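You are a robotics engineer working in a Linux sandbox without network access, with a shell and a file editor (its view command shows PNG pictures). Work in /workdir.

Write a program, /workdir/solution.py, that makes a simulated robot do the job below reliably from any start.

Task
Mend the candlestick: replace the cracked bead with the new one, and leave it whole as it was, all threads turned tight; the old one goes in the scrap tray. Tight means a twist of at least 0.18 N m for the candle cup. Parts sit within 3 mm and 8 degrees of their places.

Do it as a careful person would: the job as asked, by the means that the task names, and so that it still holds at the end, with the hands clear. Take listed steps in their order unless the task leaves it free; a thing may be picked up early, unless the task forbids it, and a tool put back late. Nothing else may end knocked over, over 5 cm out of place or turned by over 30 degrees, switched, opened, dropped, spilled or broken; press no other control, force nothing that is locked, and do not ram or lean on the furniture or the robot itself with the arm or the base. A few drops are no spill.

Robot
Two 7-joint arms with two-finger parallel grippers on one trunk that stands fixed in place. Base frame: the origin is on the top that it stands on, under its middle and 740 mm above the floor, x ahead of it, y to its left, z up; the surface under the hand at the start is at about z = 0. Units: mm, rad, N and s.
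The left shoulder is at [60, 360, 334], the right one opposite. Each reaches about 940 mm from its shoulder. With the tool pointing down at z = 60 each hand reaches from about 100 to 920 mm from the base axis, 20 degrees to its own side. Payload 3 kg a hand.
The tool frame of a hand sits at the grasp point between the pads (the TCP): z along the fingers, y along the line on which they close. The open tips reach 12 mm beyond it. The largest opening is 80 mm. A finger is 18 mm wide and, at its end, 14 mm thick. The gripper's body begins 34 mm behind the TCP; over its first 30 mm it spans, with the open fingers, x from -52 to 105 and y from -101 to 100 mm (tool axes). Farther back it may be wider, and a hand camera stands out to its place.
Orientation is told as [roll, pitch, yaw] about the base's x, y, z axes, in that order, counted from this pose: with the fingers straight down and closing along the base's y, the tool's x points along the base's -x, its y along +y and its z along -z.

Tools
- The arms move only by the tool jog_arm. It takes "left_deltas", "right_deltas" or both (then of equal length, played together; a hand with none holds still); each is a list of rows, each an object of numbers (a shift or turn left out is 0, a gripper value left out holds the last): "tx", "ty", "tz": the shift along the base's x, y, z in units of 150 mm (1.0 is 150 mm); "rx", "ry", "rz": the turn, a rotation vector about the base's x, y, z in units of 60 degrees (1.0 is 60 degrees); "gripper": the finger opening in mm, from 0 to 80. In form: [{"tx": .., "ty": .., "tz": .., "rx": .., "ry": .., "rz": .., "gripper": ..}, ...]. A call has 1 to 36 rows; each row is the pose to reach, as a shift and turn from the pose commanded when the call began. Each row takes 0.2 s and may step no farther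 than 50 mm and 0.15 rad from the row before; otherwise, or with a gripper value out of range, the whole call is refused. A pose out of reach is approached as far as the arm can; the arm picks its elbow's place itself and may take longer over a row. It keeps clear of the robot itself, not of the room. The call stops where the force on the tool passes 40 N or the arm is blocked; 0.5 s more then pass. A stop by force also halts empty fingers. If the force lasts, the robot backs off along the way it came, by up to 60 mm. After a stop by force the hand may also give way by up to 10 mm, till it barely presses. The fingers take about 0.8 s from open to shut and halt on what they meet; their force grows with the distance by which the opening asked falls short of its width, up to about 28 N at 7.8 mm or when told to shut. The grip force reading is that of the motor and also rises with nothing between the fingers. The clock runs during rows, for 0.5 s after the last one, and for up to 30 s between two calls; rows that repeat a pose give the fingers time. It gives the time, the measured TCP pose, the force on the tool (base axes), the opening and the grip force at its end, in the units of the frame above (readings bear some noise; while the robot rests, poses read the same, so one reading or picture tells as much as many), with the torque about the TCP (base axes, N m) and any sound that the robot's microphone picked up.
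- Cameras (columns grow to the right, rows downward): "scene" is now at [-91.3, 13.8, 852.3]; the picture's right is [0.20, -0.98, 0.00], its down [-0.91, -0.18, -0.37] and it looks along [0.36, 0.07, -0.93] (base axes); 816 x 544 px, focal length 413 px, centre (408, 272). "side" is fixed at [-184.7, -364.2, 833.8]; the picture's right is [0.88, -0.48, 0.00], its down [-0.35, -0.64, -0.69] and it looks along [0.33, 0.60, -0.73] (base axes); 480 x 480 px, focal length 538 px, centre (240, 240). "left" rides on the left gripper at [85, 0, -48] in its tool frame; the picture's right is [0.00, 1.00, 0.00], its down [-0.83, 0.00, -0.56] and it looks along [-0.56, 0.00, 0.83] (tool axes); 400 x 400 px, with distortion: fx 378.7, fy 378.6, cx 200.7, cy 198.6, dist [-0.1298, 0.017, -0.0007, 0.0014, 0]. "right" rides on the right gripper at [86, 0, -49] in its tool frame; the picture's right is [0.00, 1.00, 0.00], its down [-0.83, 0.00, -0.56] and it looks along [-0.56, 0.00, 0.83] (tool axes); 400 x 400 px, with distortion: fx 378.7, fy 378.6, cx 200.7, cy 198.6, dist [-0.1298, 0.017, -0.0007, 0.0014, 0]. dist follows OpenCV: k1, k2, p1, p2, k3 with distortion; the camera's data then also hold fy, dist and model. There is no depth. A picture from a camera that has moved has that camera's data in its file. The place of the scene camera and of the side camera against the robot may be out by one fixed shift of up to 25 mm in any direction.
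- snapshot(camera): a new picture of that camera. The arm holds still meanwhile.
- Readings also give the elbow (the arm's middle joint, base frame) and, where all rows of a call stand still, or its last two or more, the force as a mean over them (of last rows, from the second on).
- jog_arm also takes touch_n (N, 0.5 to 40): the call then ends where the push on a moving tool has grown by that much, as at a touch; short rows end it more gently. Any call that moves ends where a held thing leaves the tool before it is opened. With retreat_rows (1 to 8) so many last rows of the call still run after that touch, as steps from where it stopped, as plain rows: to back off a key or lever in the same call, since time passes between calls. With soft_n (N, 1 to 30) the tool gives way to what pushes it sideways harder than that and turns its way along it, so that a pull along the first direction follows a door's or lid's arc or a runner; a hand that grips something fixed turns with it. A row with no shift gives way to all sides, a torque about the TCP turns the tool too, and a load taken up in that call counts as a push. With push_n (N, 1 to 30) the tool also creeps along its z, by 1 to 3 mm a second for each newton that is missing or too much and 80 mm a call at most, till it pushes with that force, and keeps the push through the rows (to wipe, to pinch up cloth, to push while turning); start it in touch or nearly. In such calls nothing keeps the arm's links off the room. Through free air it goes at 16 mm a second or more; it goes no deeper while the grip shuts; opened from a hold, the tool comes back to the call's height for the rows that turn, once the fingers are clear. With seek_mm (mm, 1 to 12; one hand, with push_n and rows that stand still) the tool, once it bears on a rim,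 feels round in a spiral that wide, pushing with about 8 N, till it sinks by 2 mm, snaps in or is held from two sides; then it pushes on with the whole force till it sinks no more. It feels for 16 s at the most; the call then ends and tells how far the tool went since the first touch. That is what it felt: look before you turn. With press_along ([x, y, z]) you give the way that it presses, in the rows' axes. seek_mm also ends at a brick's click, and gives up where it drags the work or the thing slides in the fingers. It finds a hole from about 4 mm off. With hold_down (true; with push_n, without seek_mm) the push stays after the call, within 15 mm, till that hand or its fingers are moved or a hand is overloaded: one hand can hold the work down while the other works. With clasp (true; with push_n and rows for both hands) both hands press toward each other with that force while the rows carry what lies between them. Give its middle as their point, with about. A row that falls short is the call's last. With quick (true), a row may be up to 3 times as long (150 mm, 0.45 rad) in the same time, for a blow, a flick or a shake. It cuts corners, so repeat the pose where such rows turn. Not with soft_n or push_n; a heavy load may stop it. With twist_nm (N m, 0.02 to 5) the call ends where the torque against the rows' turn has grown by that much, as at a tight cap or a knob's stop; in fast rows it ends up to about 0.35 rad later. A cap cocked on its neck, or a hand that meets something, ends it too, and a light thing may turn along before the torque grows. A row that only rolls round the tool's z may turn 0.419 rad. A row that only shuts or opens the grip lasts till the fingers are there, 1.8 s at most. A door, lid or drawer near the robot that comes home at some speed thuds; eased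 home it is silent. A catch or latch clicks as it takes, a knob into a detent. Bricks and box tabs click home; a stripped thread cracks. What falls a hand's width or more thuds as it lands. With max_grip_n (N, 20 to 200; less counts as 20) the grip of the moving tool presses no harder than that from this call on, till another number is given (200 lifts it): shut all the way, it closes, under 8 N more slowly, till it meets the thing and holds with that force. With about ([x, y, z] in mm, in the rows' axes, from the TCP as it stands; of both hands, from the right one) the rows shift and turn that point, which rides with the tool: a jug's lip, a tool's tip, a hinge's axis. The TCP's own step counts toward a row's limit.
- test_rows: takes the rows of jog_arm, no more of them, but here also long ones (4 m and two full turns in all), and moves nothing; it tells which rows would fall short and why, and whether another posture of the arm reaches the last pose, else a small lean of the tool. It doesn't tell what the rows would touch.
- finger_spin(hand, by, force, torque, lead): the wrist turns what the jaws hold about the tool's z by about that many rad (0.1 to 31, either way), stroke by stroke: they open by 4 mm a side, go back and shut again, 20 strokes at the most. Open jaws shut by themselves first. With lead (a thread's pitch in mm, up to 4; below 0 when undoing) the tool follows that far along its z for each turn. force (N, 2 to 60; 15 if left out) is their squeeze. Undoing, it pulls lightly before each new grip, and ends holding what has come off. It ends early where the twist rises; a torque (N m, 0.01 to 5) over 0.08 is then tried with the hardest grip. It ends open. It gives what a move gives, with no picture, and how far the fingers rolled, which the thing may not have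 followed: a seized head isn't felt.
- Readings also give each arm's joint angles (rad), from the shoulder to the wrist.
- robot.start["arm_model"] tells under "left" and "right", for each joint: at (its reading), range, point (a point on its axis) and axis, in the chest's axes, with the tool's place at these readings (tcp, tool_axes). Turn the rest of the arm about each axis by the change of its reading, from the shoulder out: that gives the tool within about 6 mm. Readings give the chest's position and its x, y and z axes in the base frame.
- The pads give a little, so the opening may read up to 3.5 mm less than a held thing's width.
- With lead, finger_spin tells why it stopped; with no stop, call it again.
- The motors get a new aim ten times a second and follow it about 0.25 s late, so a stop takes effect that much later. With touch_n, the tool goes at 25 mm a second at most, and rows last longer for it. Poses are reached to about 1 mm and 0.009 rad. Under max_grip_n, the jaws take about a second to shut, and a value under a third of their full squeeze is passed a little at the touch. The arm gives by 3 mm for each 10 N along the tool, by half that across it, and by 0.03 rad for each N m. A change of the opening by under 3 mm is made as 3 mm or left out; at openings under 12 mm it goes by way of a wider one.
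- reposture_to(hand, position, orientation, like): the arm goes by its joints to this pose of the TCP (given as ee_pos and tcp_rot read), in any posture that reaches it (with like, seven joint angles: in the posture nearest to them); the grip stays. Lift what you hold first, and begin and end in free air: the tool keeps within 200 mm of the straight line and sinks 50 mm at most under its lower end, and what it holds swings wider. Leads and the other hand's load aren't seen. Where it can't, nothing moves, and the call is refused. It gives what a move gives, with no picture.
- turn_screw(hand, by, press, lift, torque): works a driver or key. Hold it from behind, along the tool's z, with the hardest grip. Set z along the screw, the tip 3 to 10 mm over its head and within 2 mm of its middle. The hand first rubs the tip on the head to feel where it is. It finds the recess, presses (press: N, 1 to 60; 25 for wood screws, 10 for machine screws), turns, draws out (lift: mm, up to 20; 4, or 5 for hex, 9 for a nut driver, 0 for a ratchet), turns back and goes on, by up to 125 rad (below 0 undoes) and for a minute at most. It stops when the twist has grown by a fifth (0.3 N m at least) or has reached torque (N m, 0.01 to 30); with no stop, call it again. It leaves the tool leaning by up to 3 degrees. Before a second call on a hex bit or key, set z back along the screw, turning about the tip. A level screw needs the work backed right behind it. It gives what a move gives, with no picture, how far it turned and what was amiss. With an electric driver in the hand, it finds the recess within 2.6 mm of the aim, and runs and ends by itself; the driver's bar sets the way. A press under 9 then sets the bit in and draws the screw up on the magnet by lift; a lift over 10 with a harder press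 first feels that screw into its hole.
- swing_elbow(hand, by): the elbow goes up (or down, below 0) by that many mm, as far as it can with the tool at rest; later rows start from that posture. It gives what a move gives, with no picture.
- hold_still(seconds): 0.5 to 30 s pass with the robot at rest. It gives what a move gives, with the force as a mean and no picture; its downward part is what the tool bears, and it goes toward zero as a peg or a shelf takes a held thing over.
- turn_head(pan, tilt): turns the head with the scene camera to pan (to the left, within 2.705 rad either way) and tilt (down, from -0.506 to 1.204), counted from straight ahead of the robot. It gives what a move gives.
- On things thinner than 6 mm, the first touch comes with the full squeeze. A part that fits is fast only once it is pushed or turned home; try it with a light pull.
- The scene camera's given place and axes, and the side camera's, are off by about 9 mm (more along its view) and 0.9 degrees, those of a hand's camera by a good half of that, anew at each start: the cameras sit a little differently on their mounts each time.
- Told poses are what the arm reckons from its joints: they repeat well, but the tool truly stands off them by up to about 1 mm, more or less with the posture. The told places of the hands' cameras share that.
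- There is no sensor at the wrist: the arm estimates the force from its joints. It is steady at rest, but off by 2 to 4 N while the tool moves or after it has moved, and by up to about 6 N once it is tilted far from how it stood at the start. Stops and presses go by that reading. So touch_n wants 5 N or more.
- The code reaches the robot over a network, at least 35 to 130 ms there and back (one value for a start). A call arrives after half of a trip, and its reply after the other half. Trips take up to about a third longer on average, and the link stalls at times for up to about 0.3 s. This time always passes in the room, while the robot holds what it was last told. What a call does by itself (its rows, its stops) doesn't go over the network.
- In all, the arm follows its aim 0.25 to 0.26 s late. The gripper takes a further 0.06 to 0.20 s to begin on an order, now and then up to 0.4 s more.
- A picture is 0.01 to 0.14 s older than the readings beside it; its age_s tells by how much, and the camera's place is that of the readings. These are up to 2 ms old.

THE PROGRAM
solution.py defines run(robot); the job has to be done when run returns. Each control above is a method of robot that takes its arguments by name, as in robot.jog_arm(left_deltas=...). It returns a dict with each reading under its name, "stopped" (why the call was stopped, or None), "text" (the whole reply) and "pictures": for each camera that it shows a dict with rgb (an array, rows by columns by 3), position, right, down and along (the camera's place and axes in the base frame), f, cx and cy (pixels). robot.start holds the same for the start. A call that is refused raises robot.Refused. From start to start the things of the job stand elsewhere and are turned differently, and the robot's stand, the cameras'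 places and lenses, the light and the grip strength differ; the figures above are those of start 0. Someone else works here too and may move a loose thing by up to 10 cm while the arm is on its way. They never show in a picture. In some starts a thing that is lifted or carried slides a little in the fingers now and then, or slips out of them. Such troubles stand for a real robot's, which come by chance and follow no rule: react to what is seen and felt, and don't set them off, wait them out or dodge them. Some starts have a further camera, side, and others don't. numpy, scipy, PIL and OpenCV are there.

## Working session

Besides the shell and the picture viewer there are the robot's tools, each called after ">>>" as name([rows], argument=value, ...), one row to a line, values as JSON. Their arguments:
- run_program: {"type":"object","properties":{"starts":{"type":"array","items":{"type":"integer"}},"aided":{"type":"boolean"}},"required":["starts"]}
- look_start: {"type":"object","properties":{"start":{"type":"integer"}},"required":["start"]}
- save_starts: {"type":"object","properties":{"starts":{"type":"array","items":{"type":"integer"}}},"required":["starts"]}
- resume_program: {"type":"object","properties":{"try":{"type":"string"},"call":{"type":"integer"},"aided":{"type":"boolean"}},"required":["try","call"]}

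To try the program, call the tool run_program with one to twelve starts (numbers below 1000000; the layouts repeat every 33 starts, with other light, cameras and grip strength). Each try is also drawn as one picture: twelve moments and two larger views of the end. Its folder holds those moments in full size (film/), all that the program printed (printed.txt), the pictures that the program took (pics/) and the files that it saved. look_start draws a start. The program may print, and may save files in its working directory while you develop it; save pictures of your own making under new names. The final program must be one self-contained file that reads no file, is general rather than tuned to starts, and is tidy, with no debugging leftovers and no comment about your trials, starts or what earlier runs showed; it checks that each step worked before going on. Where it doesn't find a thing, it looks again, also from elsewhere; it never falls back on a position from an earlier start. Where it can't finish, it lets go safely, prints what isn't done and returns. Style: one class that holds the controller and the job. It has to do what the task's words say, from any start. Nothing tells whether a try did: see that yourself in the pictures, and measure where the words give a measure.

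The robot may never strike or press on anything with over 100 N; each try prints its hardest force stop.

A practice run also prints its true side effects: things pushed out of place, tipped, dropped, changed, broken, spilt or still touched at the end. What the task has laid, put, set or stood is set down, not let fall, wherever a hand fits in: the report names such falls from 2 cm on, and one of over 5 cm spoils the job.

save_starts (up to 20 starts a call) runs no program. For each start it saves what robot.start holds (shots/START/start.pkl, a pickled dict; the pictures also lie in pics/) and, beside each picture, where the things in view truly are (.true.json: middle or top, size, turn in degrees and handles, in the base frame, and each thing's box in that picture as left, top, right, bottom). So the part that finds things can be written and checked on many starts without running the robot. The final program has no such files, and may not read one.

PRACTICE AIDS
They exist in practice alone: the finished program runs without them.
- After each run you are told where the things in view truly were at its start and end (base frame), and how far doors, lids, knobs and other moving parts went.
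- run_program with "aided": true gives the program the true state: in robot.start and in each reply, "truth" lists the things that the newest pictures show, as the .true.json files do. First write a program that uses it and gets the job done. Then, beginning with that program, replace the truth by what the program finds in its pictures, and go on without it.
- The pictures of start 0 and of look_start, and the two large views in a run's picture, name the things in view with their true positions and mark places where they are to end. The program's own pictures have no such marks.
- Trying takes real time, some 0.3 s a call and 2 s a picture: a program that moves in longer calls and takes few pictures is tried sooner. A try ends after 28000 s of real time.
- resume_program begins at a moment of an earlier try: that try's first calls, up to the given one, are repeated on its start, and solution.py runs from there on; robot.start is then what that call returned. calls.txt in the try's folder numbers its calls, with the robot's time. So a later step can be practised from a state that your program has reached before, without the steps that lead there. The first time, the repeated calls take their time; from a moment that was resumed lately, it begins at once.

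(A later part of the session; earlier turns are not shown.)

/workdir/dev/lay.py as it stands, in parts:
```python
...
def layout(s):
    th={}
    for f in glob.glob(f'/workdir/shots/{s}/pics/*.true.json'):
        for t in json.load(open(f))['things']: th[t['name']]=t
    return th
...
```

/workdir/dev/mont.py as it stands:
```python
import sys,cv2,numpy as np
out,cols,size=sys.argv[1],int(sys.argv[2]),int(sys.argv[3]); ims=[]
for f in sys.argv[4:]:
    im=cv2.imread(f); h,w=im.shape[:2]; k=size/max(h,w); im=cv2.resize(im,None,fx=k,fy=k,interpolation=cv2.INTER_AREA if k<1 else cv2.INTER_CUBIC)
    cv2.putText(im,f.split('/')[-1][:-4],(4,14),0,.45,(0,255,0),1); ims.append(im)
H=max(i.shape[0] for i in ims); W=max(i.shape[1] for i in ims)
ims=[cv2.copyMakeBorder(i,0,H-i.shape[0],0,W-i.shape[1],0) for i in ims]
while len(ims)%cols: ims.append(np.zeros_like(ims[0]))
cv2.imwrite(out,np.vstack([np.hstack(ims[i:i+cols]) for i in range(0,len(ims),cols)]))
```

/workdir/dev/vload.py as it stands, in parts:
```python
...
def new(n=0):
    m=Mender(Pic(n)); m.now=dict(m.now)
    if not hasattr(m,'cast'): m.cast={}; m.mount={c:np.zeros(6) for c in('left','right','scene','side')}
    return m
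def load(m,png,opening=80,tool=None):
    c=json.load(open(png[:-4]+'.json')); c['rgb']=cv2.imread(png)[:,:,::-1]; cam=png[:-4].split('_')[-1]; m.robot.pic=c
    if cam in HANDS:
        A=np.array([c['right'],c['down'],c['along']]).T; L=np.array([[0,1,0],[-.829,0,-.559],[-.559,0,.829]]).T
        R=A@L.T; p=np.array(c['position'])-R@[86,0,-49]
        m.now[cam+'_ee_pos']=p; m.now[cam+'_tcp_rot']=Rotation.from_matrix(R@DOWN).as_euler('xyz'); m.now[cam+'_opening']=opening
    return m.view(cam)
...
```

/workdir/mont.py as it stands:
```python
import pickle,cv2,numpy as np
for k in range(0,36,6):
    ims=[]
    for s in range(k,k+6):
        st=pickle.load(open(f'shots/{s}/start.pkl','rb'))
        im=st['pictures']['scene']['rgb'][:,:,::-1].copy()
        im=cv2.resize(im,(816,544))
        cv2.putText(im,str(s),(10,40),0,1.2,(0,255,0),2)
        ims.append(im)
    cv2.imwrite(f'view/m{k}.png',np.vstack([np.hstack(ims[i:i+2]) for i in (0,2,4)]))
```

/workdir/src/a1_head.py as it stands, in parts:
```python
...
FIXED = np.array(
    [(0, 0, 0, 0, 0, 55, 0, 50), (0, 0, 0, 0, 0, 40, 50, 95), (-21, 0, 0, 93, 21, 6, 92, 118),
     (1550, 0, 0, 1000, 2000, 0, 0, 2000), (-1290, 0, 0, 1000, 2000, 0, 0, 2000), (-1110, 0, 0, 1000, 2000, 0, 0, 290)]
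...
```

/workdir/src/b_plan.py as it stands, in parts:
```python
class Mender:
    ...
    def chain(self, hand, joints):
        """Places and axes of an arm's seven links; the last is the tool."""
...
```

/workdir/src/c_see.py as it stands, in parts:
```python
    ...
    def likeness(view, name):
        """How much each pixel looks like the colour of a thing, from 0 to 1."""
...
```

```bash
cd /workdir; cat src/c_see.py; cat dev/vload.py dev/lay.py dev/t3.py dev/t5.py dev/e11.py
```

```text
    # ------------------------------------------------------------------ pictures

    @staticmethod
    def frame(axis):
        """The shortest turn that takes the vertical to axis."""
        pivot = np.cross(UP, axis) + [1e-9, 0, 0]
        angle = math.atan2(np.linalg.norm(pivot), axis[2])
        return Rotation.from_rotvec(pivot / np.linalg.norm(pivot) * angle).as_matrix()

    def view(self, camera):
        """Take a picture and prepare it for the search of colours and edges."""
        view = dict(self.robot.snapshot(camera=camera)["pictures"][camera], camera=camera, likeness={})
        view["axes"] = np.array([view["right"], view["down"], view["along"]], float).T
        view["rgb"] = np.asarray(view["rgb"], np.float32)
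        soft = cv2.GaussianBlur(view["rgb"], (0, 0), 1.0) + 6
        view["light"] = soft.mean(2)
        chroma = np.log(soft[..., [0, 2]] / soft[..., 1:2])
        table = chroma[(np.linalg.norm(chroma - TABLE_COLOUR, axis=2) < 0.11) & (view["light"] > 70)]
        if camera not in self.cast and len(table) > 10000:
            self.cast[camera] = np.median(table, 0) - TABLE_COLOUR
        view["chroma"] = (chroma - self.cast.get(camera, 0)).astype(np.float32)
        view["blinds"] = []
        if camera in HANDS:
            view["tool"] = place, turn = self.pose(camera)
            gap = self.now[camera + "_opening"] / 2
            finger = np.array([(x, gap + y, z) for x in (-11, 11) for y, z in ((0, 13), (16, 13), (0, -34), (30, -34))])
            view["blinds"] = [place + (finger * [1, side, 1]) @ turn.T for side in (-1, 1)]
        return view

    @staticmethod
    def likeness(view, name):
        """How much each pixel looks like the colour of a thing, from 0 to 1."""
        if name not in view["likeness"]:
            a, b, spread = (np.array(value, np.float32) for value in COLOURS[name])
            along = ((view["chroma"] - a) @ (b - a) / ((b - a) @ (b - a))).clip(0, 1)
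            off = view["chroma"] - a - along[..., None] * (b - a)
            view["likeness"][name] = np.exp(-(off ** 2).sum(2) / (2 * spread ** 2))
        return view["likeness"][name]

    def eye(self, view):
        """A camera's place and axes, with what has been learnt about its mount."""
        mount = self.mount[view["camera"]]
        return view["position"] + view["axes"] @ mount[:3], view["axes"] @ Rotation.from_rotvec(mount[3:]).as_matrix()

    def project(self, view, points):
        place, axes = self.eye(view)
        local = (points - place) @ axes
        x, y = (np.clip(local[..., k] / local[..., 2].clip(10, None), -1.3, 1.3) for k in (0, 1))
        k1, k2, p1, p2, k3 = view.get("dist", (0, 0, 0, 0, 0))
        r = x * x + y * y
        gain = 1 + r * (k1 + r * (k2 + r * k3))
        x, y = x * gain + 2 * p1 * x * y + p2 * (r + 2 * x * x), y * gain + p1 * (r + 2 * y * y) + 2 * p2 * x * y
        return np.stack([view["f"] * x + view["cx"], view.get("fy", view["f"]) * y + view["cy"]], -1)

    @staticmethod
    def sample(image, pixels):
        """An image's values at a table of pixels; zero outside."""
        return cv2.remap(image, pixels.astype(np.float32), None, cv2.INTER_LINEAR)

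    def stack_bodies(self, place, stack):
        """The candlestick with these parts on it, as (name, middle, axes) for each body."""
        bodies = [("foot", place, np.eye(3))] + [(name, place + PARTS[name]["seat"] * UP, np.eye(3)) for name in stack]
        return bodies + ([] if "cup" in stack else [("rod " + stack[-1], place, np.eye(3))])

    @staticmethod
    def pieces(name):
        if not name.startswith("rod"):
            return SHAPES[name]
        under = PARTS[name.split()[1]]
        return [[(3, under["seat"] + under["height"] / 2), (3, ROD_TOP - 0.8), (2.2, ROD_TOP)]]

    def outlines(self, view, bodies, others=()):
        """The visible outlines of bodies, which others may hide, and a mask of all that they cover.

        Each outline is (index of the body, points in its frame, normals in the picture, colour inside).
        """
        eye = self.eye(view)[0]
        angles = np.arange(64) * np.pi / 32
        circle = np.stack([np.cos(angles), np.sin(angles), 0 * angles], 1)
        solids = [(np.linalg.norm(middle + axes[:, 2] * np.mean(piece, 0)[1] - eye), index, piece)
                  for index, (name, middle, axes) in enumerate([*bodies, *others]) for piece in self.pieces(name)]
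        solids += [(0, None, blind) for blind in view["blinds"]]
        covered = np.zeros(view["light"].shape, np.uint8)
        found = []

        def add(index, loop, colour):
            pixels = self.project(view, middle + loop @ axes.T)
            length = np.r_[0, np.linalg.norm(np.roll(pixels, -1, 0) - pixels, axis=1).cumsum()]
            steps = np.linspace(0, length[-1], int(np.clip(length[-1] / 5, 16, 90)), endpoint=False)
            points, before, after = (np.stack([np.interp(steps + d, length[:-1], c, period=length[-1]) for c in loop.T], 1)
                                     for d in (0, -1.5, 1.5))
            at, before, after = (self.project(view, middle + p @ axes.T) for p in (points, before, after))
            normals = (after - before)[:, ::-1] * [1, -1]
            normals *= np.sign(((at - at.mean(0)) * normals).sum()) / (np.linalg.norm(normals, axis=1)[:, None] + 1e-9)
            seen = ((at > 2) & (at < np.array(covered.shape[::-1]) - 3)).all(1)
            if np.linalg.norm(middle - view.get("tool", (eye,))[0]) > 0:
                seen &= self.sample(covered, at[None])[0] == 0
            if seen.any():
                found.append((index, points[seen], normals[seen], colour))

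        for _, index, piece in sorted(solids, key=lambda solid: solid[0]):
            if index is None:
                hull = cv2.convexHull(self.project(view, piece).astype(np.float32))[:, 0]
            else:
                name, middle, axes = [*bodies, *others][index]
                surface = np.concatenate([radius * circle + height * UP for radius, height in piece])
                pixels = self.project(view, middle + surface @ axes.T).astype(np.float32)
                corners = cv2.convexHull(pixels, returnPoints=False)[:, 0]
                hull = pixels[corners]
                if index < len(bodies) and np.ptp(hull, axis=0).min() > 1:
                    add(index, surface[corners], name if name in COLOURS else "dark" if name == "foot" else None)
                    for radius, height in OPENINGS.get(name, ()):
                        sight = (eye - middle) @ axes - height * UP
                        at_end = any(abs(height - level) < 0.01 for _, level in piece)
                        if at_end and sight[2] * np.sign(height) > 0.25 * np.linalg.norm(sight):
                            add(index, radius * circle + height * UP, "dark")
            cv2.fillConvexPoly(covered, hull.round().astype(np.int32), 255)
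            cv2.polylines(covered, [hull.round().astype(np.int32)], True, 255, 3)
        return found, covered

    def edges(self, view, pixels, normals, colour, reach):
        """The best edge within reach of each pixel along its normal: how far out, and whether it is clear."""
        steps = np.arange(-reach - 4, reach + 4.01, 0.5)
        rays = pixels[:, None] + steps[:, None] * normals[:, None]
        aside = normals[:, None, ::-1] * [1, -1]
        profile = np.mean([self.sample(view["rgb"], rays + aside * d) for d in (-1.2, 0, 1.2)], 0)
        profile = 255 * (profile / 255) ** 2
        slope = profile[:, 7:-5] - profile[:, 5:-7] + 0.6 * (profile[:, 8:-4] - profile[:, 4:-8])
        strength = np.linalg.norm(slope, axis=2)
        merit = strength / (2 * profile[:, 6:-6].mean(2) + 25) * np.exp(-0.3 * (steps[6:-6] / reach) ** 2)
        if colour == "dark":
            merit *= slope.sum(2) > 0
        elif colour:
            like = self.sample(self.likeness(view, colour), rays)
            merit *= (0.35 + like[:, :-12]) * (1.2 - like[:, 12:])
        inside = ((rays > 1) & (rays < np.array(view["light"].shape[::-1]) - 2)).all(2)
        merit *= inside[:, 4:-8] & inside[:, 8:-4]
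        peaks = (strength[:, 1:-1] >= strength[:, :-2]) & (strength[:, 1:-1] > strength[:, 2:])
        rows, best = np.arange(len(pixels)), (merit[:, 1:-1] * peaks).argmax(1) + 1
        a, b, c = (strength[rows, best + d] for d in (-1, 0, 1))
        offset = steps[best + 6] + 0.25 * (c - a) / np.maximum(2 * b - a - c, 1e-6)
        return offset, peaks[rows, best - 1] & (merit[rows, best] > 0.05)

    def fit(self, views, build, spread, reaches=(7, 4, 2.5), others=()):
        """Fit the bodies that build(values) gives to the edges in views.

        spread tells how far each value may lie from zero. Gives the values, and for each body the
        number of outline points that were looked for and the number found in their place.
        """
        values = np.zeros(len(spread))
        for reach in reaches:
            bodies, marks = build(values), []
            for view in views:
                for index, points, normals, colour in self.outlines(view, bodies, others)[0]:
                    pixels = self.project(view, bodies[index][1] + points @ bodies[index][2].T)
                    offset, clear = self.edges(view, pixels, normals, colour, reach)
                    marks.append((view, index, points, normals, (pixels * normals).sum(1) + offset, clear))

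            def misses(values):
                bodies = build(values)
                return [(self.project(view, bodies[index][1] + points @ bodies[index][2].T) * normals).sum(1) - edge
                        for view, index, points, normals, edge, _ in marks]

            def errors(values):
                off = np.concatenate([[]] + [miss[mark[-1]] for miss, mark in zip(misses(values), marks)])
                scale = reach / 4
                return np.r_[np.sign(off) * scale * np.sqrt(np.log1p((off / scale) ** 2)), values / spread]

            values = least_squares(errors, values, x_scale=spread, max_nfev=15).x
        support = np.zeros((len(build(values)), 2))
        for miss, mark in zip(misses(values), marks):
            support[mark[1]] += len(miss), (mark[-1] & (abs(miss) < 1.2)).sum()
        return values, support
import sys,pickle,time,json,glob; sys.path.insert(0,'/workdir/dev')
import os
SRC=''.join(open(f).read() for f in sorted(glob.glob('/workdir/src/*.py')))
exec(SRC)
class Pic:
    class Refused(Exception): pass
    def __init__(s,n=0): s.start=pickle.load(open(f'/workdir/shots/{n}/start.pkl','rb'))
    def snapshot(s,camera): return {'pictures':{camera:s.pic}}
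def new(n=0):
    m=Mender(Pic(n)); m.now=dict(m.now)
    if not hasattr(m,'cast'): m.cast={}; m.mount={c:np.zeros(6) for c in('left','right','scene','side')}
    return m
def load(m,png,opening=80,tool=None):
    c=json.load(open(png[:-4]+'.json')); c['rgb']=cv2.imread(png)[:,:,::-1]; cam=png[:-4].split('_')[-1]; m.robot.pic=c
    if cam in HANDS:
        A=np.array([c['right'],c['down'],c['along']]).T; L=np.array([[0,1,0],[-.829,0,-.559],[-.559,0,.829]]).T
        R=A@L.T; p=np.array(c['position'])-R@[86,0,-49]
        m.now[cam+'_ee_pos']=p; m.now[cam+'_tcp_rot']=Rotation.from_matrix(R@DOWN).as_euler('xyz'); m.now[cam+'_opening']=opening
    return m.view(cam)
def draw(m,view,bodies,others=(),k=2,reach=3):
    im=cv2.resize(np.ascontiguousarray((255*(view['rgb'][:,:,::-1]/255)**.8).astype(np.uint8)),None,fx=k,fy=k,interpolation=cv2.INTER_CUBIC)
    for i,pts,n,col in m.outlines(view,bodies,others)[0]:
        uv=m.project(view,bodies[i][1]+pts@bodies[i][2].T); off,ok=m.edges(view,uv,n,col,reach)
        for p,nn,o,g in zip(uv,n,off,ok):
            q=((p+.5)*k-.5); e=((p+nn*o*5+.5)*k-.5)
            if g: cv2.line(im,tuple(np.round(q).astype(int)),tuple(np.round(e).astype(int)),(255,255,0),1)
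            cv2.circle(im,tuple(np.round(q).astype(int)),1,(0,255,0) if g and abs(o)<1.2 else (0,0,255),-1)
    return im
def sheet(ims,cols,out='/workdir/view/m.png'):
    ims=list(ims)+[ims[0]*0]*(-len(ims)%cols); cv2.imwrite(out,np.vstack([np.hstack(ims[i:i+cols]) for i in range(0,len(ims),cols)]))
import json,pickle,glob,numpy as np
def layout(s):
    th={}
    for f in glob.glob(f'/workdir/shots/{s}/pics/*.true.json'):
        for t in json.load(open(f))['things']: th[t['name']]=t
    return th
if __name__=='__main__':
    for s in range(33):
        th=layout(s); st=pickle.load(open(f'/workdir/shots/{s}/start.pkl','rb'))
        g=lambda n: (tuple(int(v) for v in (th[n].get('centre') or th[n].get('top'))[:2]),int(th[n]['yaw'])) if n in th else None
        print(s,'C',g('candle cup') and g('candle cup')[0],'B',g('bead') and g('bead')[0],'T',g('scrap tray'),'L',g('candlestick leaflet'),[n for n in th if n not in('candle cup','bead','scrap tray','candlestick leaflet','small bead','flat bead','large bead','cracked bead','candlestick foot')],'side' in st['pictures'],np.round(st['head pan, tilt'],2))
from vload import *
run=sys.argv[1]; n=int(run.split('start')[1]); recs=pickle.load(open(f'/workdir/runs/{run}/data.pkl','rb')); m=new(n)
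from lay import layout
S=np.array([*layout(n)['candle cup']['centre'][:2],0.])
views=[]
for r in recs:
    if r['tag']=='stick': m.now=r['now']; m.robot.pic=r['pic']; views.append(m.view(r['cam']))
def build(x):
    m.mount['right']=x[:6].copy(); B=m.stack_bodies(S+[*x[6:8],0],m.stack)
    return [B[0]]+[(nm,c+[*x[8+2*i:10+2*i],0],a) for i,(nm,c,a) in enumerate(B[1:])]
t0=time.time()
x,sup=m.fit(views,build,np.r_[[5]*3,[.01]*3,5,5,[.4]*10],reaches=(24,14,8,4,2.5)); B=build(x); print(x.round(3),sup,time.time()-t0)
sheet([draw(m,v,B) for v in views[:6]],3); sheet([draw(m,v,B) for v in views[6:]],3,'/workdir/view/m2.png')
from vload import *
recs=pickle.load(open('/workdir/runs/015_start7/data.pkl','rb')); m=new(7); m.mount['right']=np.array([-0.28,1.54,2.25,0.0048,0.0013,0.004])
ims=[]
PR=[(0,0,0,0,0,55,0,50),(0,0,0,0,0,40,50,95),(-21,0,0,93,21,6,92,118)] if len(sys.argv)<2 else eval(sys.argv[1])
for r in recs:
    if r['tag']=='mast':
        m.now=r['now']; m.robot.pic=r['pic']; v=m.view('right'); k=1.5
        im=cv2.resize(np.ascontiguousarray((255*(v['rgb'][:,:,::-1]/255)**.6).astype(np.uint8)),None,fx=k,fy=k)
        for x,y,yaw,a,b,rr,z0,z1 in PR:
            t=np.arange(65)*np.pi/32+1e-3; ring=np.c_[x+a*np.sign(np.cos(t))+rr*np.cos(t),y+b*np.sign(np.sin(t))+rr*np.sin(t)]
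            ring=np.concatenate([np.linspace(ring[i],ring[i+1],8) for i in range(64)])
            for z in (z0,z1): cv2.polylines(im,[((m.project(v,np.c_[ring,np.full(len(ring),z)])+.5)*k).astype(np.int32)],False,(0,255,0) if z==z1 else (0,200,255),1)
        ims.append(im)
sheet(ims[:6],3)

import pickle
YAWS=np.arange(24)*np.pi/12
def standby(m,hand):
    best=None
    for q1 in (-1.6,-1.2,-.8,-.4,0,.4,.8,1.2,1.6):
        q=np.array([q1,0,-0.45-q1,1.9,0,1.24,-0.4]); P,F=m.chain(hand,q); b=m.arm_balls(P,F)[:4]
        d=(np.linalg.norm(b[:,:2]-m.stick,axis=1)-b[:,3]).min(); c=-min(d,230)+10*abs(q1)
        if best is None or c<best[0]: best=(c,q)
    return best[1]
def run(robot):
    m=Mender(robot); th={t['name']:t for t in robot.start['truth']}; recs=[]
    m.stick=np.array(th['candle cup']['centre'][:2]); m.loose={'new':(np.array(th['bead']['centre']),UP)}
    t=th['scrap tray']; m.tray=(*(t.get('top') or t['centre'])[:2],math.radians(t['yaw']))
    t=th['candlestick leaflet']; m.leaflet=(*t['centre'][:2],math.radians(t['yaw']))
    for h in HANDS: print(h,m.travel(h,standby(m,h)),m.now['clock'])
    def snap(c,tag):
        p=robot.snapshot(camera=c)['pictures'][c]; recs.append(dict(tag=tag,cam=c,pic=p,now={k:v for k,v in m.now.items() if k!='pictures'}))
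    for pan,tilt in ((0,1.2),(0.7,1.2),(-0.7,1.2),(0,1.0)):
        m.now=robot.turn_head(pan=pan,tilt=tilt); snap('scene','survey')
    h='right'
    def look(target,dist,yaws,lean,tag):
        R=m.aim(np.array(yaws),lean); P=target-R@(np.array([86,0,-49])+dist*np.array([-.56,0,.83]))
        w=m.ways(h,P[:,None],R[:,None]); w=[x for x in w if m.free_room(h,x[2],m.obstacles(h))>12]
        row=m.enter(h,w); print(tag,np.round(target),dist,lean,row,len(w),m.now['clock'],m.now['stopped'],np.round(m.joints(h),2))
        if row is not None: snap(h,tag)
    S=np.array([*m.stick,0.])
    for y in (-1,0.5,2): look(S+UP*135,200,y+np.array([0,-.3,.3]),0.,'stick')
    for y in (2,3.3,4.6): look(S+UP*150+[15,10,0],150,y+np.array([0,-.3,.3]),0.5,'stick')
    for z,d in ((170,135),(120,150),(60,175),(110,230)): look(S+UP*z,d,YAWS,-0.75,'stick')
    look(S+UP*30,200,YAWS,-0.6,'stick')
    for y,l,d in ((0,.7,200),(0.8,.5,220),(-.8,.3,220),(0,.9,180)): look(np.array([75,0,70.]),d,y+np.array([0,-.3,.3]),l,'mast')
    for y in (np.pi,2.2,4.0): look(np.array([60,0,70.]),210,y+np.array([0,-.3,.3]),-0.6,'mast')
    look(np.array([*m.tray[:2],0]),300,YAWS,0.5,'tray')
    pickle.dump(recs,open('data.pkl','wb'))
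```

```bash
cd /workdir/dev; python3 t5.py "[(0,0,0,0,0,50,0,45),(0,0,0,0,0,41,45,92),(-21,0,0,90,20,6,92,106)]"; python3 lay.py
```

```text
0 C (265, 124) B (84, 128) T ((172, -121), 148) L ((471, 207), -96) [] True [0.2 1.2]
1 C (189, 42) B (247, -98) T ((43, -156), -82) L ((428, 24), -79) [] True [-0.44  1.19]
2 C (53, -144) B (268, -89) T ((230, -318), -62) L ((427, -97), -92) [] True [-0.45  1.24]
3 C (264, -37) B (222, -159) T ((61, -137), -71) L ((482, 93), -81) [] True [-0.31  1.23]
4 C (184, 111) B (155, -8) T ((154, -183), 67) L ((403, 108), -102) [] True [-0.12  1.23]
5 C (277, -24) B (185, 107) T ((102, -164), 177) L ((497, 57), -88) [] True [-0.44  1.22]
6 C (177, 141) B (18, 92) T ((139, -86), -5) L ((404, 216), -99) [] True [0.09 1.24]
7 C (215, 126) B (90, -3) T ((40, -154), -58) L ((440, 206), -87) [] True [-0.12  1.2 ]
8 C (164, 241) B (91, 43) T ((179, -139), 116) L ((475, 83), -78) [] True [0.39 1.05]
9 C (100, 134) B (124, 26) T ((58, -150), -111) L ((437, 128), -102) [] True [-0.05  1.25]
10 C (156, 127) B (108, -20) T ((144, -161), -58) L ((374, 209), -94) [] True [-0.3   1.25]
11 C (237, -67) B (45, -158) T ((211, -224), -9) L ((505, -84), -89) [] True [-0.18  1.23]
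12 C (169, 142) B (153, 13) T ((71, -157), -74) L ((439, 68), -84) [] True [0.23 1.12]
13 C (130, 146) B (181, 3) T ((67, -167), -99) L ((432, -40), -70) [] True [-0.06  1.06]
14 C (238, -16) B (111, 109) T ((74, -141), 104) L ((474, -90), -83) [] True [-0.37  1.06]
15 C (240, -79) B (109, 39) T ((85, 163), 119) L None [] True [0.22 1.15]
16 C (50, 183) B (222, 125) T ((145, -6), -19) L ((413, 91), -100) [] True [0.55 1.25]
17 C (100, 157) B (129, -31) T ((137, -166), -128) L ((436, 148), -84) [] True [0.24 1.2 ]
18 C (91, 205) B (175, 48) T ((155, -139), -163) L ((413, 108), -100) [] True [-0.    1.25]
19 C (138, 25) B (39, -87) T ((70, 202), -169) L None [] True [0.3 1.2]
20 C (122, 3) B (34, 154) T ((45, -161), 102) L ((391, 97), -103) [] True [-0.34  1.25]
21 C (127, 133) B (195, 21) T ((144, -157), -61) L ((401, 0), -92) [] True [0.27 1.14]
22 C (204, 142) B (231, -48) T ((225, -161), -111) L ((482, 95), -80) [] True [0.23 1.05]
23 C (194, 147) B (166, -47) T ((101, -177), -121) L ((426, 146), -98) [] True [-0.04  1.12]
24 C (109, 109) B (239, 66) T ((152, -147), -82) L ((404, 1), -88) [] True [0.14 1.12]
25 C (226, 109) B (89, -62) T ((199, -67), 105) L ((462, 164), -84) [] True [-0.1   1.23]
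26 C (266, 6) B (133, -25) T ((74, -167), -69) L ((481, 13), -87) [] True [-0.22  1.19]
27 C (18, -173) B (108, -75) T ((157, 52), 109) L None [] True [-0.26  1.03]
28 C (257, 18) B (67, -121) T ((226, -152), -178) L ((464, 16), -84) [] True [-0.03  1.21]
29 C (127, 44) B (160, -84) T ((80, -191), -98) L ((447, 148), -83) [] True [-0.69  1.2 ]
30 C (195, 108) B (11, -120) T ((197, -53), 2) L ((403, -97), -86) [] True [0.12 1.17]
31 C (79, 165) B (210, 39) T ((176, -115), 58) L ((437, 3), -85) [] True [0.04 1.15]
32 C (164, 113) B (212, -8) T ((46, -164), -79) L ((458, 183), -105) [] True [0.12 1.23]
```

View /workdir/view/m.png

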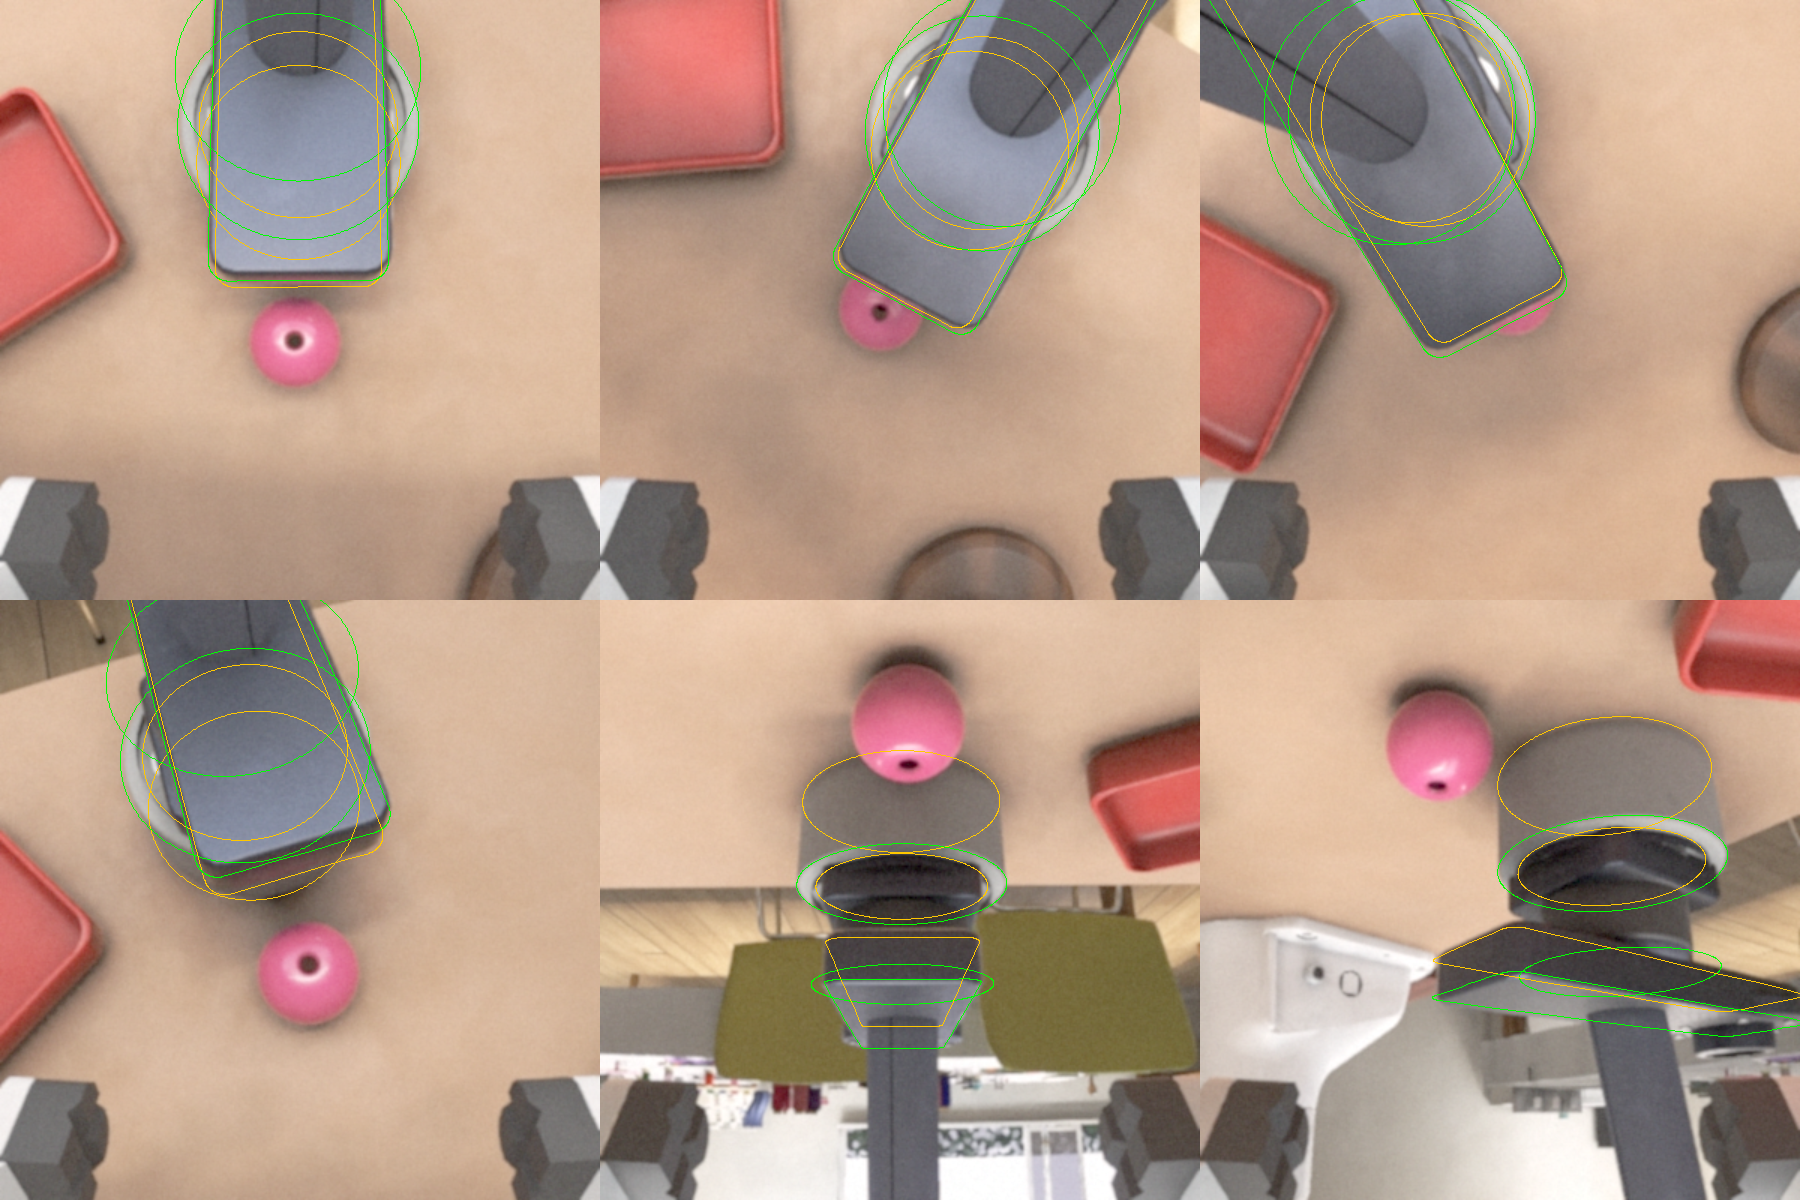

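View /workdir/start0/pics/000_scene.png

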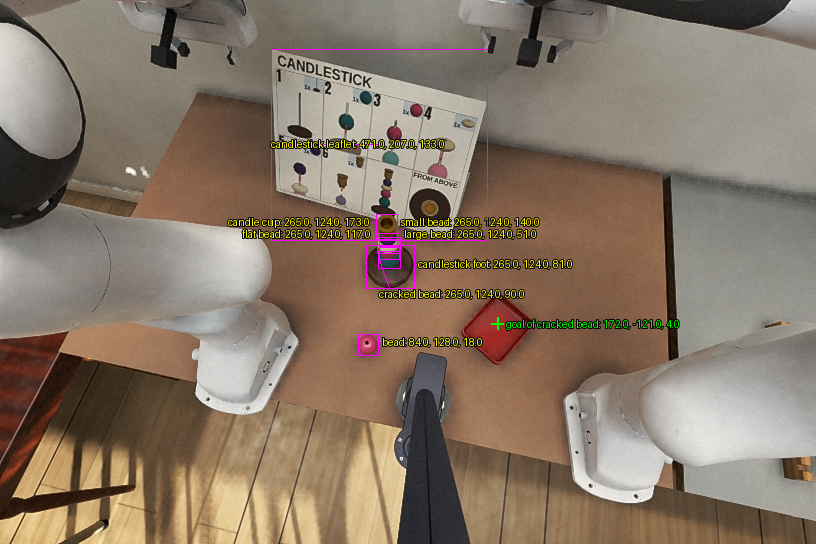

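```bash
cd /workdir; cat dev/e10.py; cat dev/e9.py | head -80; tail -40 runs/013_start0/printed.txt; cat dev/study.py
```

```text
def rpy(R): return Rot.from_matrix(R@DOWN).as_euler('xyz').tolist()
def run(robot):
    s=B(robot)
    def J(h): return np.array(s.last[h+'_joint angles'])
    def go(h,q,tag=''):
        P,F=chain(h,q); t0=s.last['clock']; q0=J(h)
        try: rep=s.take(robot.reposture_to(hand=h,position=P[6].tolist(),orientation=rpy(F[6]),like=[float(v) for v in q]))
        except robot.Refused as e:
            print(tag,'REFUSED',e); return
        print(tag,h,'dq',np.round(abs(q-q0).max(),2),'dt',round(rep['clock']-t0,2),'want',np.round(q,2),'err',np.round(J(h)-q,3),'perr',np.round(np.array(rep[h+'_ee_pos'])-P[6],1),rep['stopped'],s.extra(rep))
    go('left',np.array([-0.6,-0.5,0,2.0,0,1.6,0.0]),'standby')
    h='right'
    for k,(p,R) in enumerate((((265,124,300),yawR(1.0)),((265,124,300),yawR(3.5,.7)),((230,50,260),yawR(4.2,.7)),((230,50,260),yawR(0.)),((250,-100,200),yawR(0.)))):
        Q=postures(h,np.array(p,float),R); Q=Q[(Q>LIMITS[:,0]+.1).all(1)&(Q<LIMITS[:,1]-.1).all(1)&(abs(Q[:,1])<0.9)&(abs(Q[:,0])<2)&(abs(Q[:,2])<1.5)]
        if not len(Q): print('none'); continue
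        o=np.argsort(np.abs(Q-J(h)).sum(1))
        go(h,Q[o[0]],f'{k} near'); go(h,Q[o[min(len(o)-1,6)]],f'{k} other')
        if k==1: s.snap('right','lean'); s.snap('side','leanside')
    # margin at the mast
    for yaw,lean,y in ((np.pi,0,0),(0.,.7,0),(np.pi/2,0,0)):
        R=yawR(yaw,lean); Q=postures(h,np.array([260.,y,120]),R); Q=Q[(Q>LIMITS[:,0]+.1).all(1)&(Q<LIMITS[:,1]-.1).all(1)&(abs(Q[:,0])<2)&(abs(Q[:,2])<1.5)]
        if not len(Q): print('none'); continue
        q=Q[np.argmin(np.abs(Q[:,1]))]; P,F=chain(h,q)
        up=follow(h,q,P[6]+[0,0,100],R,4); up=follow(h,up,P[6]+[0,0,200],R,4)
        s.move(h,s.pose(h)[0]*[1,1,0]+[0,0,320]); go(h,up,'mast')
        rows=[dict(tx=-a/150,tz=-300/150) for a in range(60,240,5)]
        rep=robot.test_rows(right_deltas=rows); print(s.pose(h)[0],rep['text'])
def run(robot):
    b=B(robot); h='right'
    def T(n): return np.array([t for t in b.last['truth'] if t['name']==n][0]['centre'])
    def show(n): print('   ',b.tr(names=('candlestick foot',n)))
    def quiet(*a,**k):
        import io,contextlib
        with contextlib.redirect_stdout(io.StringIO()): return b.move(*a,**k)
    def fine(p,Y):
        for i in range(5):
            if np.linalg.norm((b.pose(h)[0]-p)[:2])<0.25: break
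            quiet(h,p,Y)
    Y=yawR(1.25,-0.7)
    c=T('candlestick foot'); 
    b.move(h,[c[0],c[1],240],yawR(1.25)); b.move(h,[c[0],c[1],240],Y,grip=66); b.snap(h,'l0')
    for n,z,up in (('flat bead',124,184),('cracked bead',90,187)):
        k=n[:4]
        c=T('candlestick foot'); p=np.array([c[0],c[1],z])
        b.move(h,[c[0],c[1],190],Y); b.snap(h,k+'0')
        b.move(h,p,Y,step=10,touch_n=10); fine(p,Y); b.snap(h,k+'1'); show(n)
        b.jog(h,[dict(gripper=0)],'close'); b.snap(h,k+'2'); show(n)
        p=b.pose(h)[0]; p[2]=up
        b.move(h,p,Y,step=5); show(n); b.snap(h,k+'3')
        u=np.array([math.cos(1.25),math.sin(1.25),0]); v=np.array([-u[1],u[0],0])
        b.move(h,p-36*u,Y); b.snap(h,k+'4'); b.move(h,p,Y)
        for du,dv in ((0,0),(1,0),(-1,0),(0,1),(0,-1),(2,0),(-2,0),(0,2),(0,-2),(3,0),(-3,0),(0,3),(0,-3)):
            q=p+du*u+dv*v; quiet(h,q,Y); fine(q,Y); e=b.pose(h)[0]-p
            r=quiet(h,q-[0,0,20],Y,step=2,touch_n=7)
            print(k,du,dv,'at',round(e@u,1),round(e@v,1),'sank',round(up-b.pose(h)[0][2],1),r['right_contact_force'],r['stopped'] is not None,b.tr(names=('candlestick foot',n)))
            quiet(h,q,Y,step=5)
        b.move(h,[p[0],p[1],240],Y)
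        if n=='flat bead':
            b.move(h,[330,0,240],Y); b.move(h,[330,0,25],Y); b.move(h,[330,0,10],Y,step=2,touch_n=7); show(n)
            b.jog(h,[dict(gripper=66)],'open'); show(n); b.move(h,[330,0,240],Y)
    q=np.array(b.last['right_joint angles']); print(b.last['clock'])
    r=b.st(h,robot.reposture_to(hand=h,position=[300,-50,260],orientation=[0,0,1.0],like=list(q+[-.5,0,.5,0,0,0,0])),'rep'); print(q,r['right_joint angles'])
    r=b.st(h,robot.reposture_to(hand=h,position=[300,-50,260],orientation=[0,0,1.0],like=list(q+[.5,0,-.5,0,0,0,0])),'rep'); print(q,r['right_joint angles'])
    r=b.st(h,robot.reposture_to(hand=h,position=[300,-40,260],orientation=[0,0,1.0],like=r['right_joint angles']),'rep'); print(q,r['right_joint angles'])
standby left dq 0.6 dt 1.6 want [-0.6 -0.5  0.   2.   0.   1.6  0. ] err [ 0.021 -0.001 -0.016  0.002 -0.005 -0.003  0.007] perr [-0.2  0.3 -0.1] None {}
0 near right dq 0.61 dt 1.9 want [ 0.47 -0.04  0.7   2.19  0.03  0.98  0.15] err [ 0.017 -0.002 -0.017  0.002 -0.003 -0.003  0.005] perr [-0.7 -0.1  0.1] None {}
0 other right dq 0.89 dt 2.2 want [-0.41 -0.5   1.46  2.16  0.56  1.11 -0.24] err [ 0.012  0.037  0.     0.004 -0.039 -0.019  0.024] perr [-0.2  0.1  0.1] None {}
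1 near right dq 2.28 dt 3.7 want [-0.12 -0.77  1.42  2.51  0.46  0.38 -2.49] err [ 0.011  0.041 -0.017  0.006 -0.089 -0.016  0.061] perr [ 0.2 -0.1 -0.4] None {}
1 other REFUSED it found no way there; nothing moved
2 near right dq 1.04 dt 2.5 want [ 0.63 -0.32  0.41  2.89 -0.67 -0.2  -2.43] err [ 0.015 -0.    -0.005  0.005  0.038  0.002 -0.028] perr [-0.4  0.3  0.4] None {}
2 other right dq 0.11 dt 0.9 want [ 0.6  -0.32  0.42  2.88 -0.75 -0.2  -2.36] err [ 0.043 -0.001 -0.015  0.015  0.114  0.006 -0.093] perr [-0.3  0.4  0.3] None {}
3 near right dq 3.5 dt 5.4 want [ 0.62 -0.25  0.55  2.51  0.17  0.86  1.05] err [-0.037 -0.008  0.038  0.003  0.011 -0.002 -0.008] perr [-0.  -0.3 -0. ] None {}
3 other right dq 0.88 dt 2.1 want [ 1.47 -0.22 -0.29  2.51 -0.08  0.85  1.24] err [-0.057  0.006  0.056 -0.003  0.02   0.001 -0.016] perr [ 0.1  0.2 -0. ] None {}
4 near right dq 0.43 dt 1.4 want [ 1.22 -0.5  -0.33  2.93 -0.24  0.7   1.11] err [-0.021  0.006  0.027 -0.002  0.024  0.001 -0.019] perr [-0.2  0.2 -0. ] None {}
4 other right dq 0.34 dt 1.4 want [ 0.91 -0.48  0.04  2.94  0.03  0.68  0.92] err [-0.018 -0.002  0.025  0.002  0.011 -0.002 -0.004] perr [-0.6  0.1 -0.3] None {}
right move [249.4 -99.9 320. ] err [ 0.2 -0.3  0. ] 0.008 F [1.4, 1.3, -2.0] M [-0.14, 0.27, -0.01] op 80.0 0.1 None [0.874, -0.721, 0.061, 2.756, 0.045, 1.107, 0.899]
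mast right dq 2.83 dt 4.6 want [ 1.47 -0.43 -0.39  2.52 -0.18  1.04 -1.93] err [-0.016  0.005  0.015 -0.001  0.009 -0.003 -0.008] perr [-0.2  0.8 -0.2] None {}
[259.8   0.8 319.8] right hand would fall short: row 25, 26, 27, 28, 29, 30, 31, 32, 33, 34, 35, 36 (row 25: the arm would meet the robot's body; short by 6.0 mm and 0.0 rad; no clear posture reaches the last pose from here)
right move [259.8   0.8 320. ] err [ 0.  -0.1 -0.2] 0.0 F [1.0, -0.6, -1.4] M [0.06, 0.09, 0.12] op 80.0 0.1 None [1.456, -0.426, -0.372, 2.515, -0.175, 1.033, -1.934]
mast right dq 2.6 dt 4.2 want [ 0.7  -0.12  0.12  2.25  0.5   1.54  0.66] err [ 0.059  0.003 -0.058 -0.002 -0.007  0.     0.003] perr [ 0.2 -0.   0.1] None {}
[260.2  -0.  320.1] right hand would fall short: row 31, 32, 33, 34, 35, 36 (row 31: the arm would meet the robot's body; short by 7.0 mm and 0.0 rad; no clear posture reaches the last pose from here)
right move [260.2   0.  320. ] err [ 0.  -0.   0.1] 0.002 F [-0.5, 0.4, -2.3] M [-0.08, 0.14, -0.07] op 80.0 0.0 None [0.764, -0.113, 0.061, 2.244, 0.497, 1.539, 0.665]
mast right dq 1.23 dt 2.5 want [ 0.89 -0.4   0.17  2.52  0.08  1.02 -0.57] err [-0.004 -0.002  0.003  0.001  0.005 -0.003 -0.004] perr [ 0.1 -0.  -0.1] None {}
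[260.1  -0.  319.9] right hand would fall short: row 15, 16, 17, 18, 19, 20, 21, 22, 23, 24, 25, 26, 27, 28, 29, 30, 31, 32, 33, 34, 35, 36 (row 15: the arm would meet the robot's body; short by 6.0 mm and 0.0 rad; no clear posture reaches the last pose from here)
import sys,pickle,time; sys.path.insert(0,'/workdir/dev')
exec(open('/workdir/src/a1_head.py').read()+open('/workdir/src/b_plan.py').read())
from lay import layout
class Fake:
    class Refused(Exception): pass
    def __init__(s,n): s.start=pickle.load(open(f'/workdir/shots/{n}/start.pkl','rb'))
YAWS=np.arange(24)*np.pi/12
def standby(m,hand):
    best=None
    for q1 in (-1.6,-1.2,-.8,-.4,0,.4,.8,1.2,1.6):
        q=np.array([q1,0,-0.45-q1,1.9,0,1.24,-0.4]); P,F=m.chain(hand,q); b=m.arm_balls(P,F)[:4]
        d=(np.linalg.norm(b[:,:2]-m.stick,axis=1)-b[:,3]).min(); c=-min(d,230)+10*abs(q1)
        if best is None or c<best[0]: best=(c,q)
    return best[1]
def line(p,R,up=0):
    z=R[:,:,2]; return np.stack([p-BACK_OFF*z*t for t in (1,.5,0)]+[p+UP*h+0*z for h in np.linspace(0,up,4)[1:] if up],1)
for n in ([int(a) for a in sys.argv[1:]] or range(33)):
    th=layout(n); m=Mender(Fake(n)); m.now=dict(m.now)
    m.stick=np.array(th['candle cup']['centre'][:2]); m.loose={'new':(np.array(th['bead']['centre']),UP)}
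    t=th['scrap tray']; m.tray=(*(t.get('top') or t['centre'])[:2],math.radians(t['yaw']))
    if 'candlestick leaflet' in th: t=th['candlestick leaflet']; m.leaflet=(*t['centre'][:2],math.radians(t['yaw']))
    for h in HANDS: m.now[h+'_joint angles']=standby(m,h)
    t0=time.time(); out=f'{n:2d} C{m.stick.astype(int)} '
    for h in HANDS:
        f=lambda w:f'{w[0][0]:4.1f}' if w else '  --'
        o=[]
        for span in (np.pi,2.1,1.2):
            k=int(np.ceil(span/.4)); R=m.aim(YAWS[:,None]+np.r_[0,0,np.linspace(0,span,k+1)],0.)
            P=np.zeros(R.shape[:-1])+[*m.stick,180]; P[:,0,2]+=60; P[:,1,2]+=30
            o.append(f(m.ways(h,P,R,'cup',50)))
        R=m.aim(YAWS,0.); o.append('s'+f(m.ways(h,line(np.array([*m.stick,140]),R,50),R[:,None],'small',55)))
        R=m.aim(YAWS,.7); w=m.ways(h,line(np.array([*m.stick,90]),R,105),R[:,None],'cracked',60); o.append('l'+f(w))
        w=m.ways(h,line(m.loose['new'][0],R),R[:,None],'new',60); o.append('B'+f(w))
        R=m.aim(YAWS[:,None],np.array([-.35,0,.35,.7,.9])).reshape(-1,3,3); w=m.ways(h,line(m.loose['new'][0],R),R[:,None],'new',60); o.append(f(w))
        w=m.ways(h,line(np.array([*m.tray[:2],24]),R),R[:,None],None,52); o.append('T'+f(w))
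        out+=f'| {h[0]} '+' '.join(o)
    print(out,round(time.time()-t0,1),flush=True)
```

```bash
cd /workdir/dev; python3 -c "
from lay import *
P=[]
for s in range(40):
    st=pickle.load(open(f'/workdir/shots/{s}/start.pkl','rb')); th=layout(s)
    P.append([*st['left_ee_pos'],*st['right_ee_pos']])
    z=tuple(th[n]['centre'][2] if n in th else None for n in ('large bead','cracked bead','flat bead','small bead','candle cup','bead'))
    if z!=(51,90,117,140,173,18): print(s,z)
P=np.array(P); print(P.min(0),P.max(0))
print(th['candlestick leaflet'],th['scrap tray'])
"
python3 -c "
from vload import *
m=new(0)
for q in ([0,-.3,-.35,2.2,0,1.24,0],[0,0,-.35,2.2,0,.94,0],[-.35,-.3,0,2.4,0,1.04,0],[-.35,-.4,0,2.4,0,1.14,0]):
    P,F=m.chain('right',q); print(P[3].round(),P[6].round(),F[6][:,2].round(2),F[6][:,0].round(2)); P,F=m.chain('left',q); print(P[6].round())
print(m.limits)
"
```

```text
[ 327.   -76.7  302.1  355.4 -482.9  304.2] [599.7 524.8 411.4 588.6 102.1 406.4]
{'name': 'candlestick leaflet', 'centre': [404.0, 216.0, 133.0], 'size': [420.0, 193.0, 265.0], 'yaw': -99.0, 'tilt': 0, 'foot_top_z': [0.0, 265.0], 'box': [-11, -13, 157, 220]} {'name': 'scrap tray', 'top': [139.0, -86.0, 4.0], 'size': [114.0, 94.0], 'yaw': -5.0}
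[  41. -388.  659.] [ 497. -519.  399.] [ 0.02  0.1  -0.99] [-0.94  0.33  0.02]
[497. 519. 399.]
[ 137. -388.  650.] [ 558. -542.  284.] [ 0. -0. -1.] [-0.94  0.34 -0.  ]
[558. 542. 284.]
[  46. -355.  660.] [ 480. -513.  331.] [ 0. -0. -1.] [-0.94  0.34 -0.  ]
[480. 513. 331.]
[  16. -344.  657.] [ 459. -506.  366.] [ 0. -0. -1.] [-0.94  0.34 -0.  ]
[459. 506. 366.]
[[-2.86234  2.86234]
 [-1.72788  1.72788]
 [-2.86234  2.86234]
 [ 0.10472  3.03687]
 [-2.86234  2.86234]
 [-0.57596  3.12414]
 [-3.64774  2.07694]]
```

```bash
cd /workdir; python3 - <<'E'
import re
p='src/a1_head.py'; s=open(p).read()
s=s.replace("[(0, 0, 0, 0, 0, 55, 0, 50), (0, 0, 0, 0, 0, 40, 50, 95), (-21, 0, 0, 93, 21, 6, 92, 118),","[(0, 0, 0, 0, 0, 50, 0, 46), (0, 0, 0, 0, 0, 42, 46, 92), (-21, 0, 0, 90, 20, 6, 91, 106),")
open(p,'w').write(s)
E
cd dev; cat > t6.py <<'E'
from vload import *
from lay import layout
def ring(r,z,n=16):
    a=np.arange(n)*2*np.pi/n; return np.stack([r*np.cos(a),r*np.sin(a),np.full(n,z)],1)
for n in range(0,40,2):
    m=new(n); th=layout(n); v=load(m,f'/workdir/shots/{n}/pics/000_scene.png')
    tr={t['name']:t for t in json.load(open(f'/workdir/shots/{n}/pics/000_scene.true.json'))['things']}
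    b=tr['candlestick foot']['box']; 
    tab=m.likeness(v,'table')>.5; L=np.median(v['light'][tab])
    cx=(b[0]+b[2])//2; r=(b[2]-b[0])//2; cy=b[3]-r
    yy,xx=np.mgrid[:544,:816]; d=np.hypot(xx-cx,yy-cy)
    ins=(d<.85*r)&(d>.6*r); out=(d>1.15*r)&(d<1.4*r)
    print(n,round(L),np.percentile(v['light'][tab]/L,[2,10,90]).round(2),'foot',np.percentile(v['light'][ins]/L,[10,50,75]).round(2),np.median(v['chroma'][ins],0).round(2),'out',np.percentile(v['light'][out]/L,[10,50,90]).round(2),np.median(v['chroma'][out],0).round(2),m.likeness(v,'table')[out].mean().round(2))
E
python3 t6.py; python3 mont.py ../view/m.png 4 480 ../shots/{2,8,9,13,15,16,18,19,20,27,29,31}/pics/000_scene.png
```

```text
0 107 [0.69 0.83 1.19] foot [0.45 0.59 0.74] [ 0.25 -0.17] out [0.84 1.   1.09] [ 0.28 -0.22] 0.82
2 98 [0.59 0.82 1.39] foot [0.64 0.8  0.92] [ 0.23 -0.09] out [1.12 1.2  1.3 ] [ 0.3  -0.17] 0.27
4 130 [0.7  0.81 1.18] foot [0.47 0.61 0.73] [ 0.26 -0.12] out [0.94 1.02 1.12] [ 0.29 -0.22] 0.76
6 118 [0.63 0.8  1.3 ] foot [0.46 0.66 0.75] [ 0.27 -0.15] out [0.87 1.02 1.12] [ 0.3  -0.22] 0.64
8 96 [0.7  0.85 1.19] foot [0.43 0.55 0.72] [ 0.25 -0.18] out [0.69 0.92 1.08] [ 0.27 -0.22] 0.78
10 106 [0.69 0.79 1.32] foot [0.5  0.71 0.85] [ 0.26 -0.11] out [0.97 1.08 1.16] [ 0.3 -0.2] 0.45
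12 114 [0.7  0.84 1.25] foot [0.46 0.66 0.79] [ 0.23 -0.14] out [0.91 1.02 1.12] [ 0.28 -0.22] 0.82
14 119 [0.69 0.79 1.21] foot [0.47 0.63 0.78] [ 0.27 -0.14] out [0.97 1.07 1.14] [ 0.3  -0.21] 0.62
16 102 [0.7  0.83 1.17] foot [0.51 0.68 0.79] [ 0.22 -0.13] out [0.85 1.05 1.14] [ 0.27 -0.2 ] 0.77
18 128 [0.69 0.8  1.18] foot [0.48 0.6  0.75] [ 0.23 -0.12] out [0.68 1.03 1.14] [ 0.27 -0.21] 0.73
20 115 [0.71 0.84 1.26] foot [0.5  0.65 0.71] [ 0.22 -0.11] out [0.76 1.06 1.15] [ 0.29 -0.22] 0.63
22 120 [0.76 0.87 1.2 ] foot [0.5  0.63 0.79] [ 0.22 -0.17] out [0.93 1.03 1.13] [ 0.28 -0.23] 0.88
24 108 [0.72 0.84 1.26] foot [0.54 0.67 0.78] [ 0.23 -0.13] out [0.96 1.06 1.13] [ 0.29 -0.22] 0.75
26 107 [0.67 0.79 1.16] foot [0.43 0.59 0.74] [ 0.27 -0.15] out [0.94 1.04 1.1 ] [ 0.3  -0.22] 0.64
28 110 [0.7  0.81 1.19] foot [0.44 0.62 0.78] [ 0.24 -0.14] out [0.89 1.01 1.07] [ 0.29 -0.22] 0.74
30 113 [0.65 0.8  1.24] foot [0.49 0.62 0.78] [ 0.24 -0.14] out [0.89 1.01 1.11] [ 0.29 -0.22] 0.77
32 119 [0.68 0.8  1.15] foot [0.45 0.63 0.78] [ 0.24 -0.11] out [0.93 1.01 1.09] [ 0.3 -0.2] 0.57
34 120 [0.72 0.81 1.18] foot [0.45 0.64 0.79] [ 0.22 -0.13] out [0.94 1.02 1.11] [ 0.27 -0.22] 0.86
36 102 [0.68 0.78 1.23] foot [0.47 0.65 0.81] [ 0.28 -0.14] out [1.   1.1  1.17] [ 0.3  -0.21] 0.54
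38 120 [0.7  0.82 1.18] foot [0.42 0.6  0.73] [ 0.25 -0.15] out [0.88 1.01 1.1 ] [ 0.28 -0.22] 0.86
```

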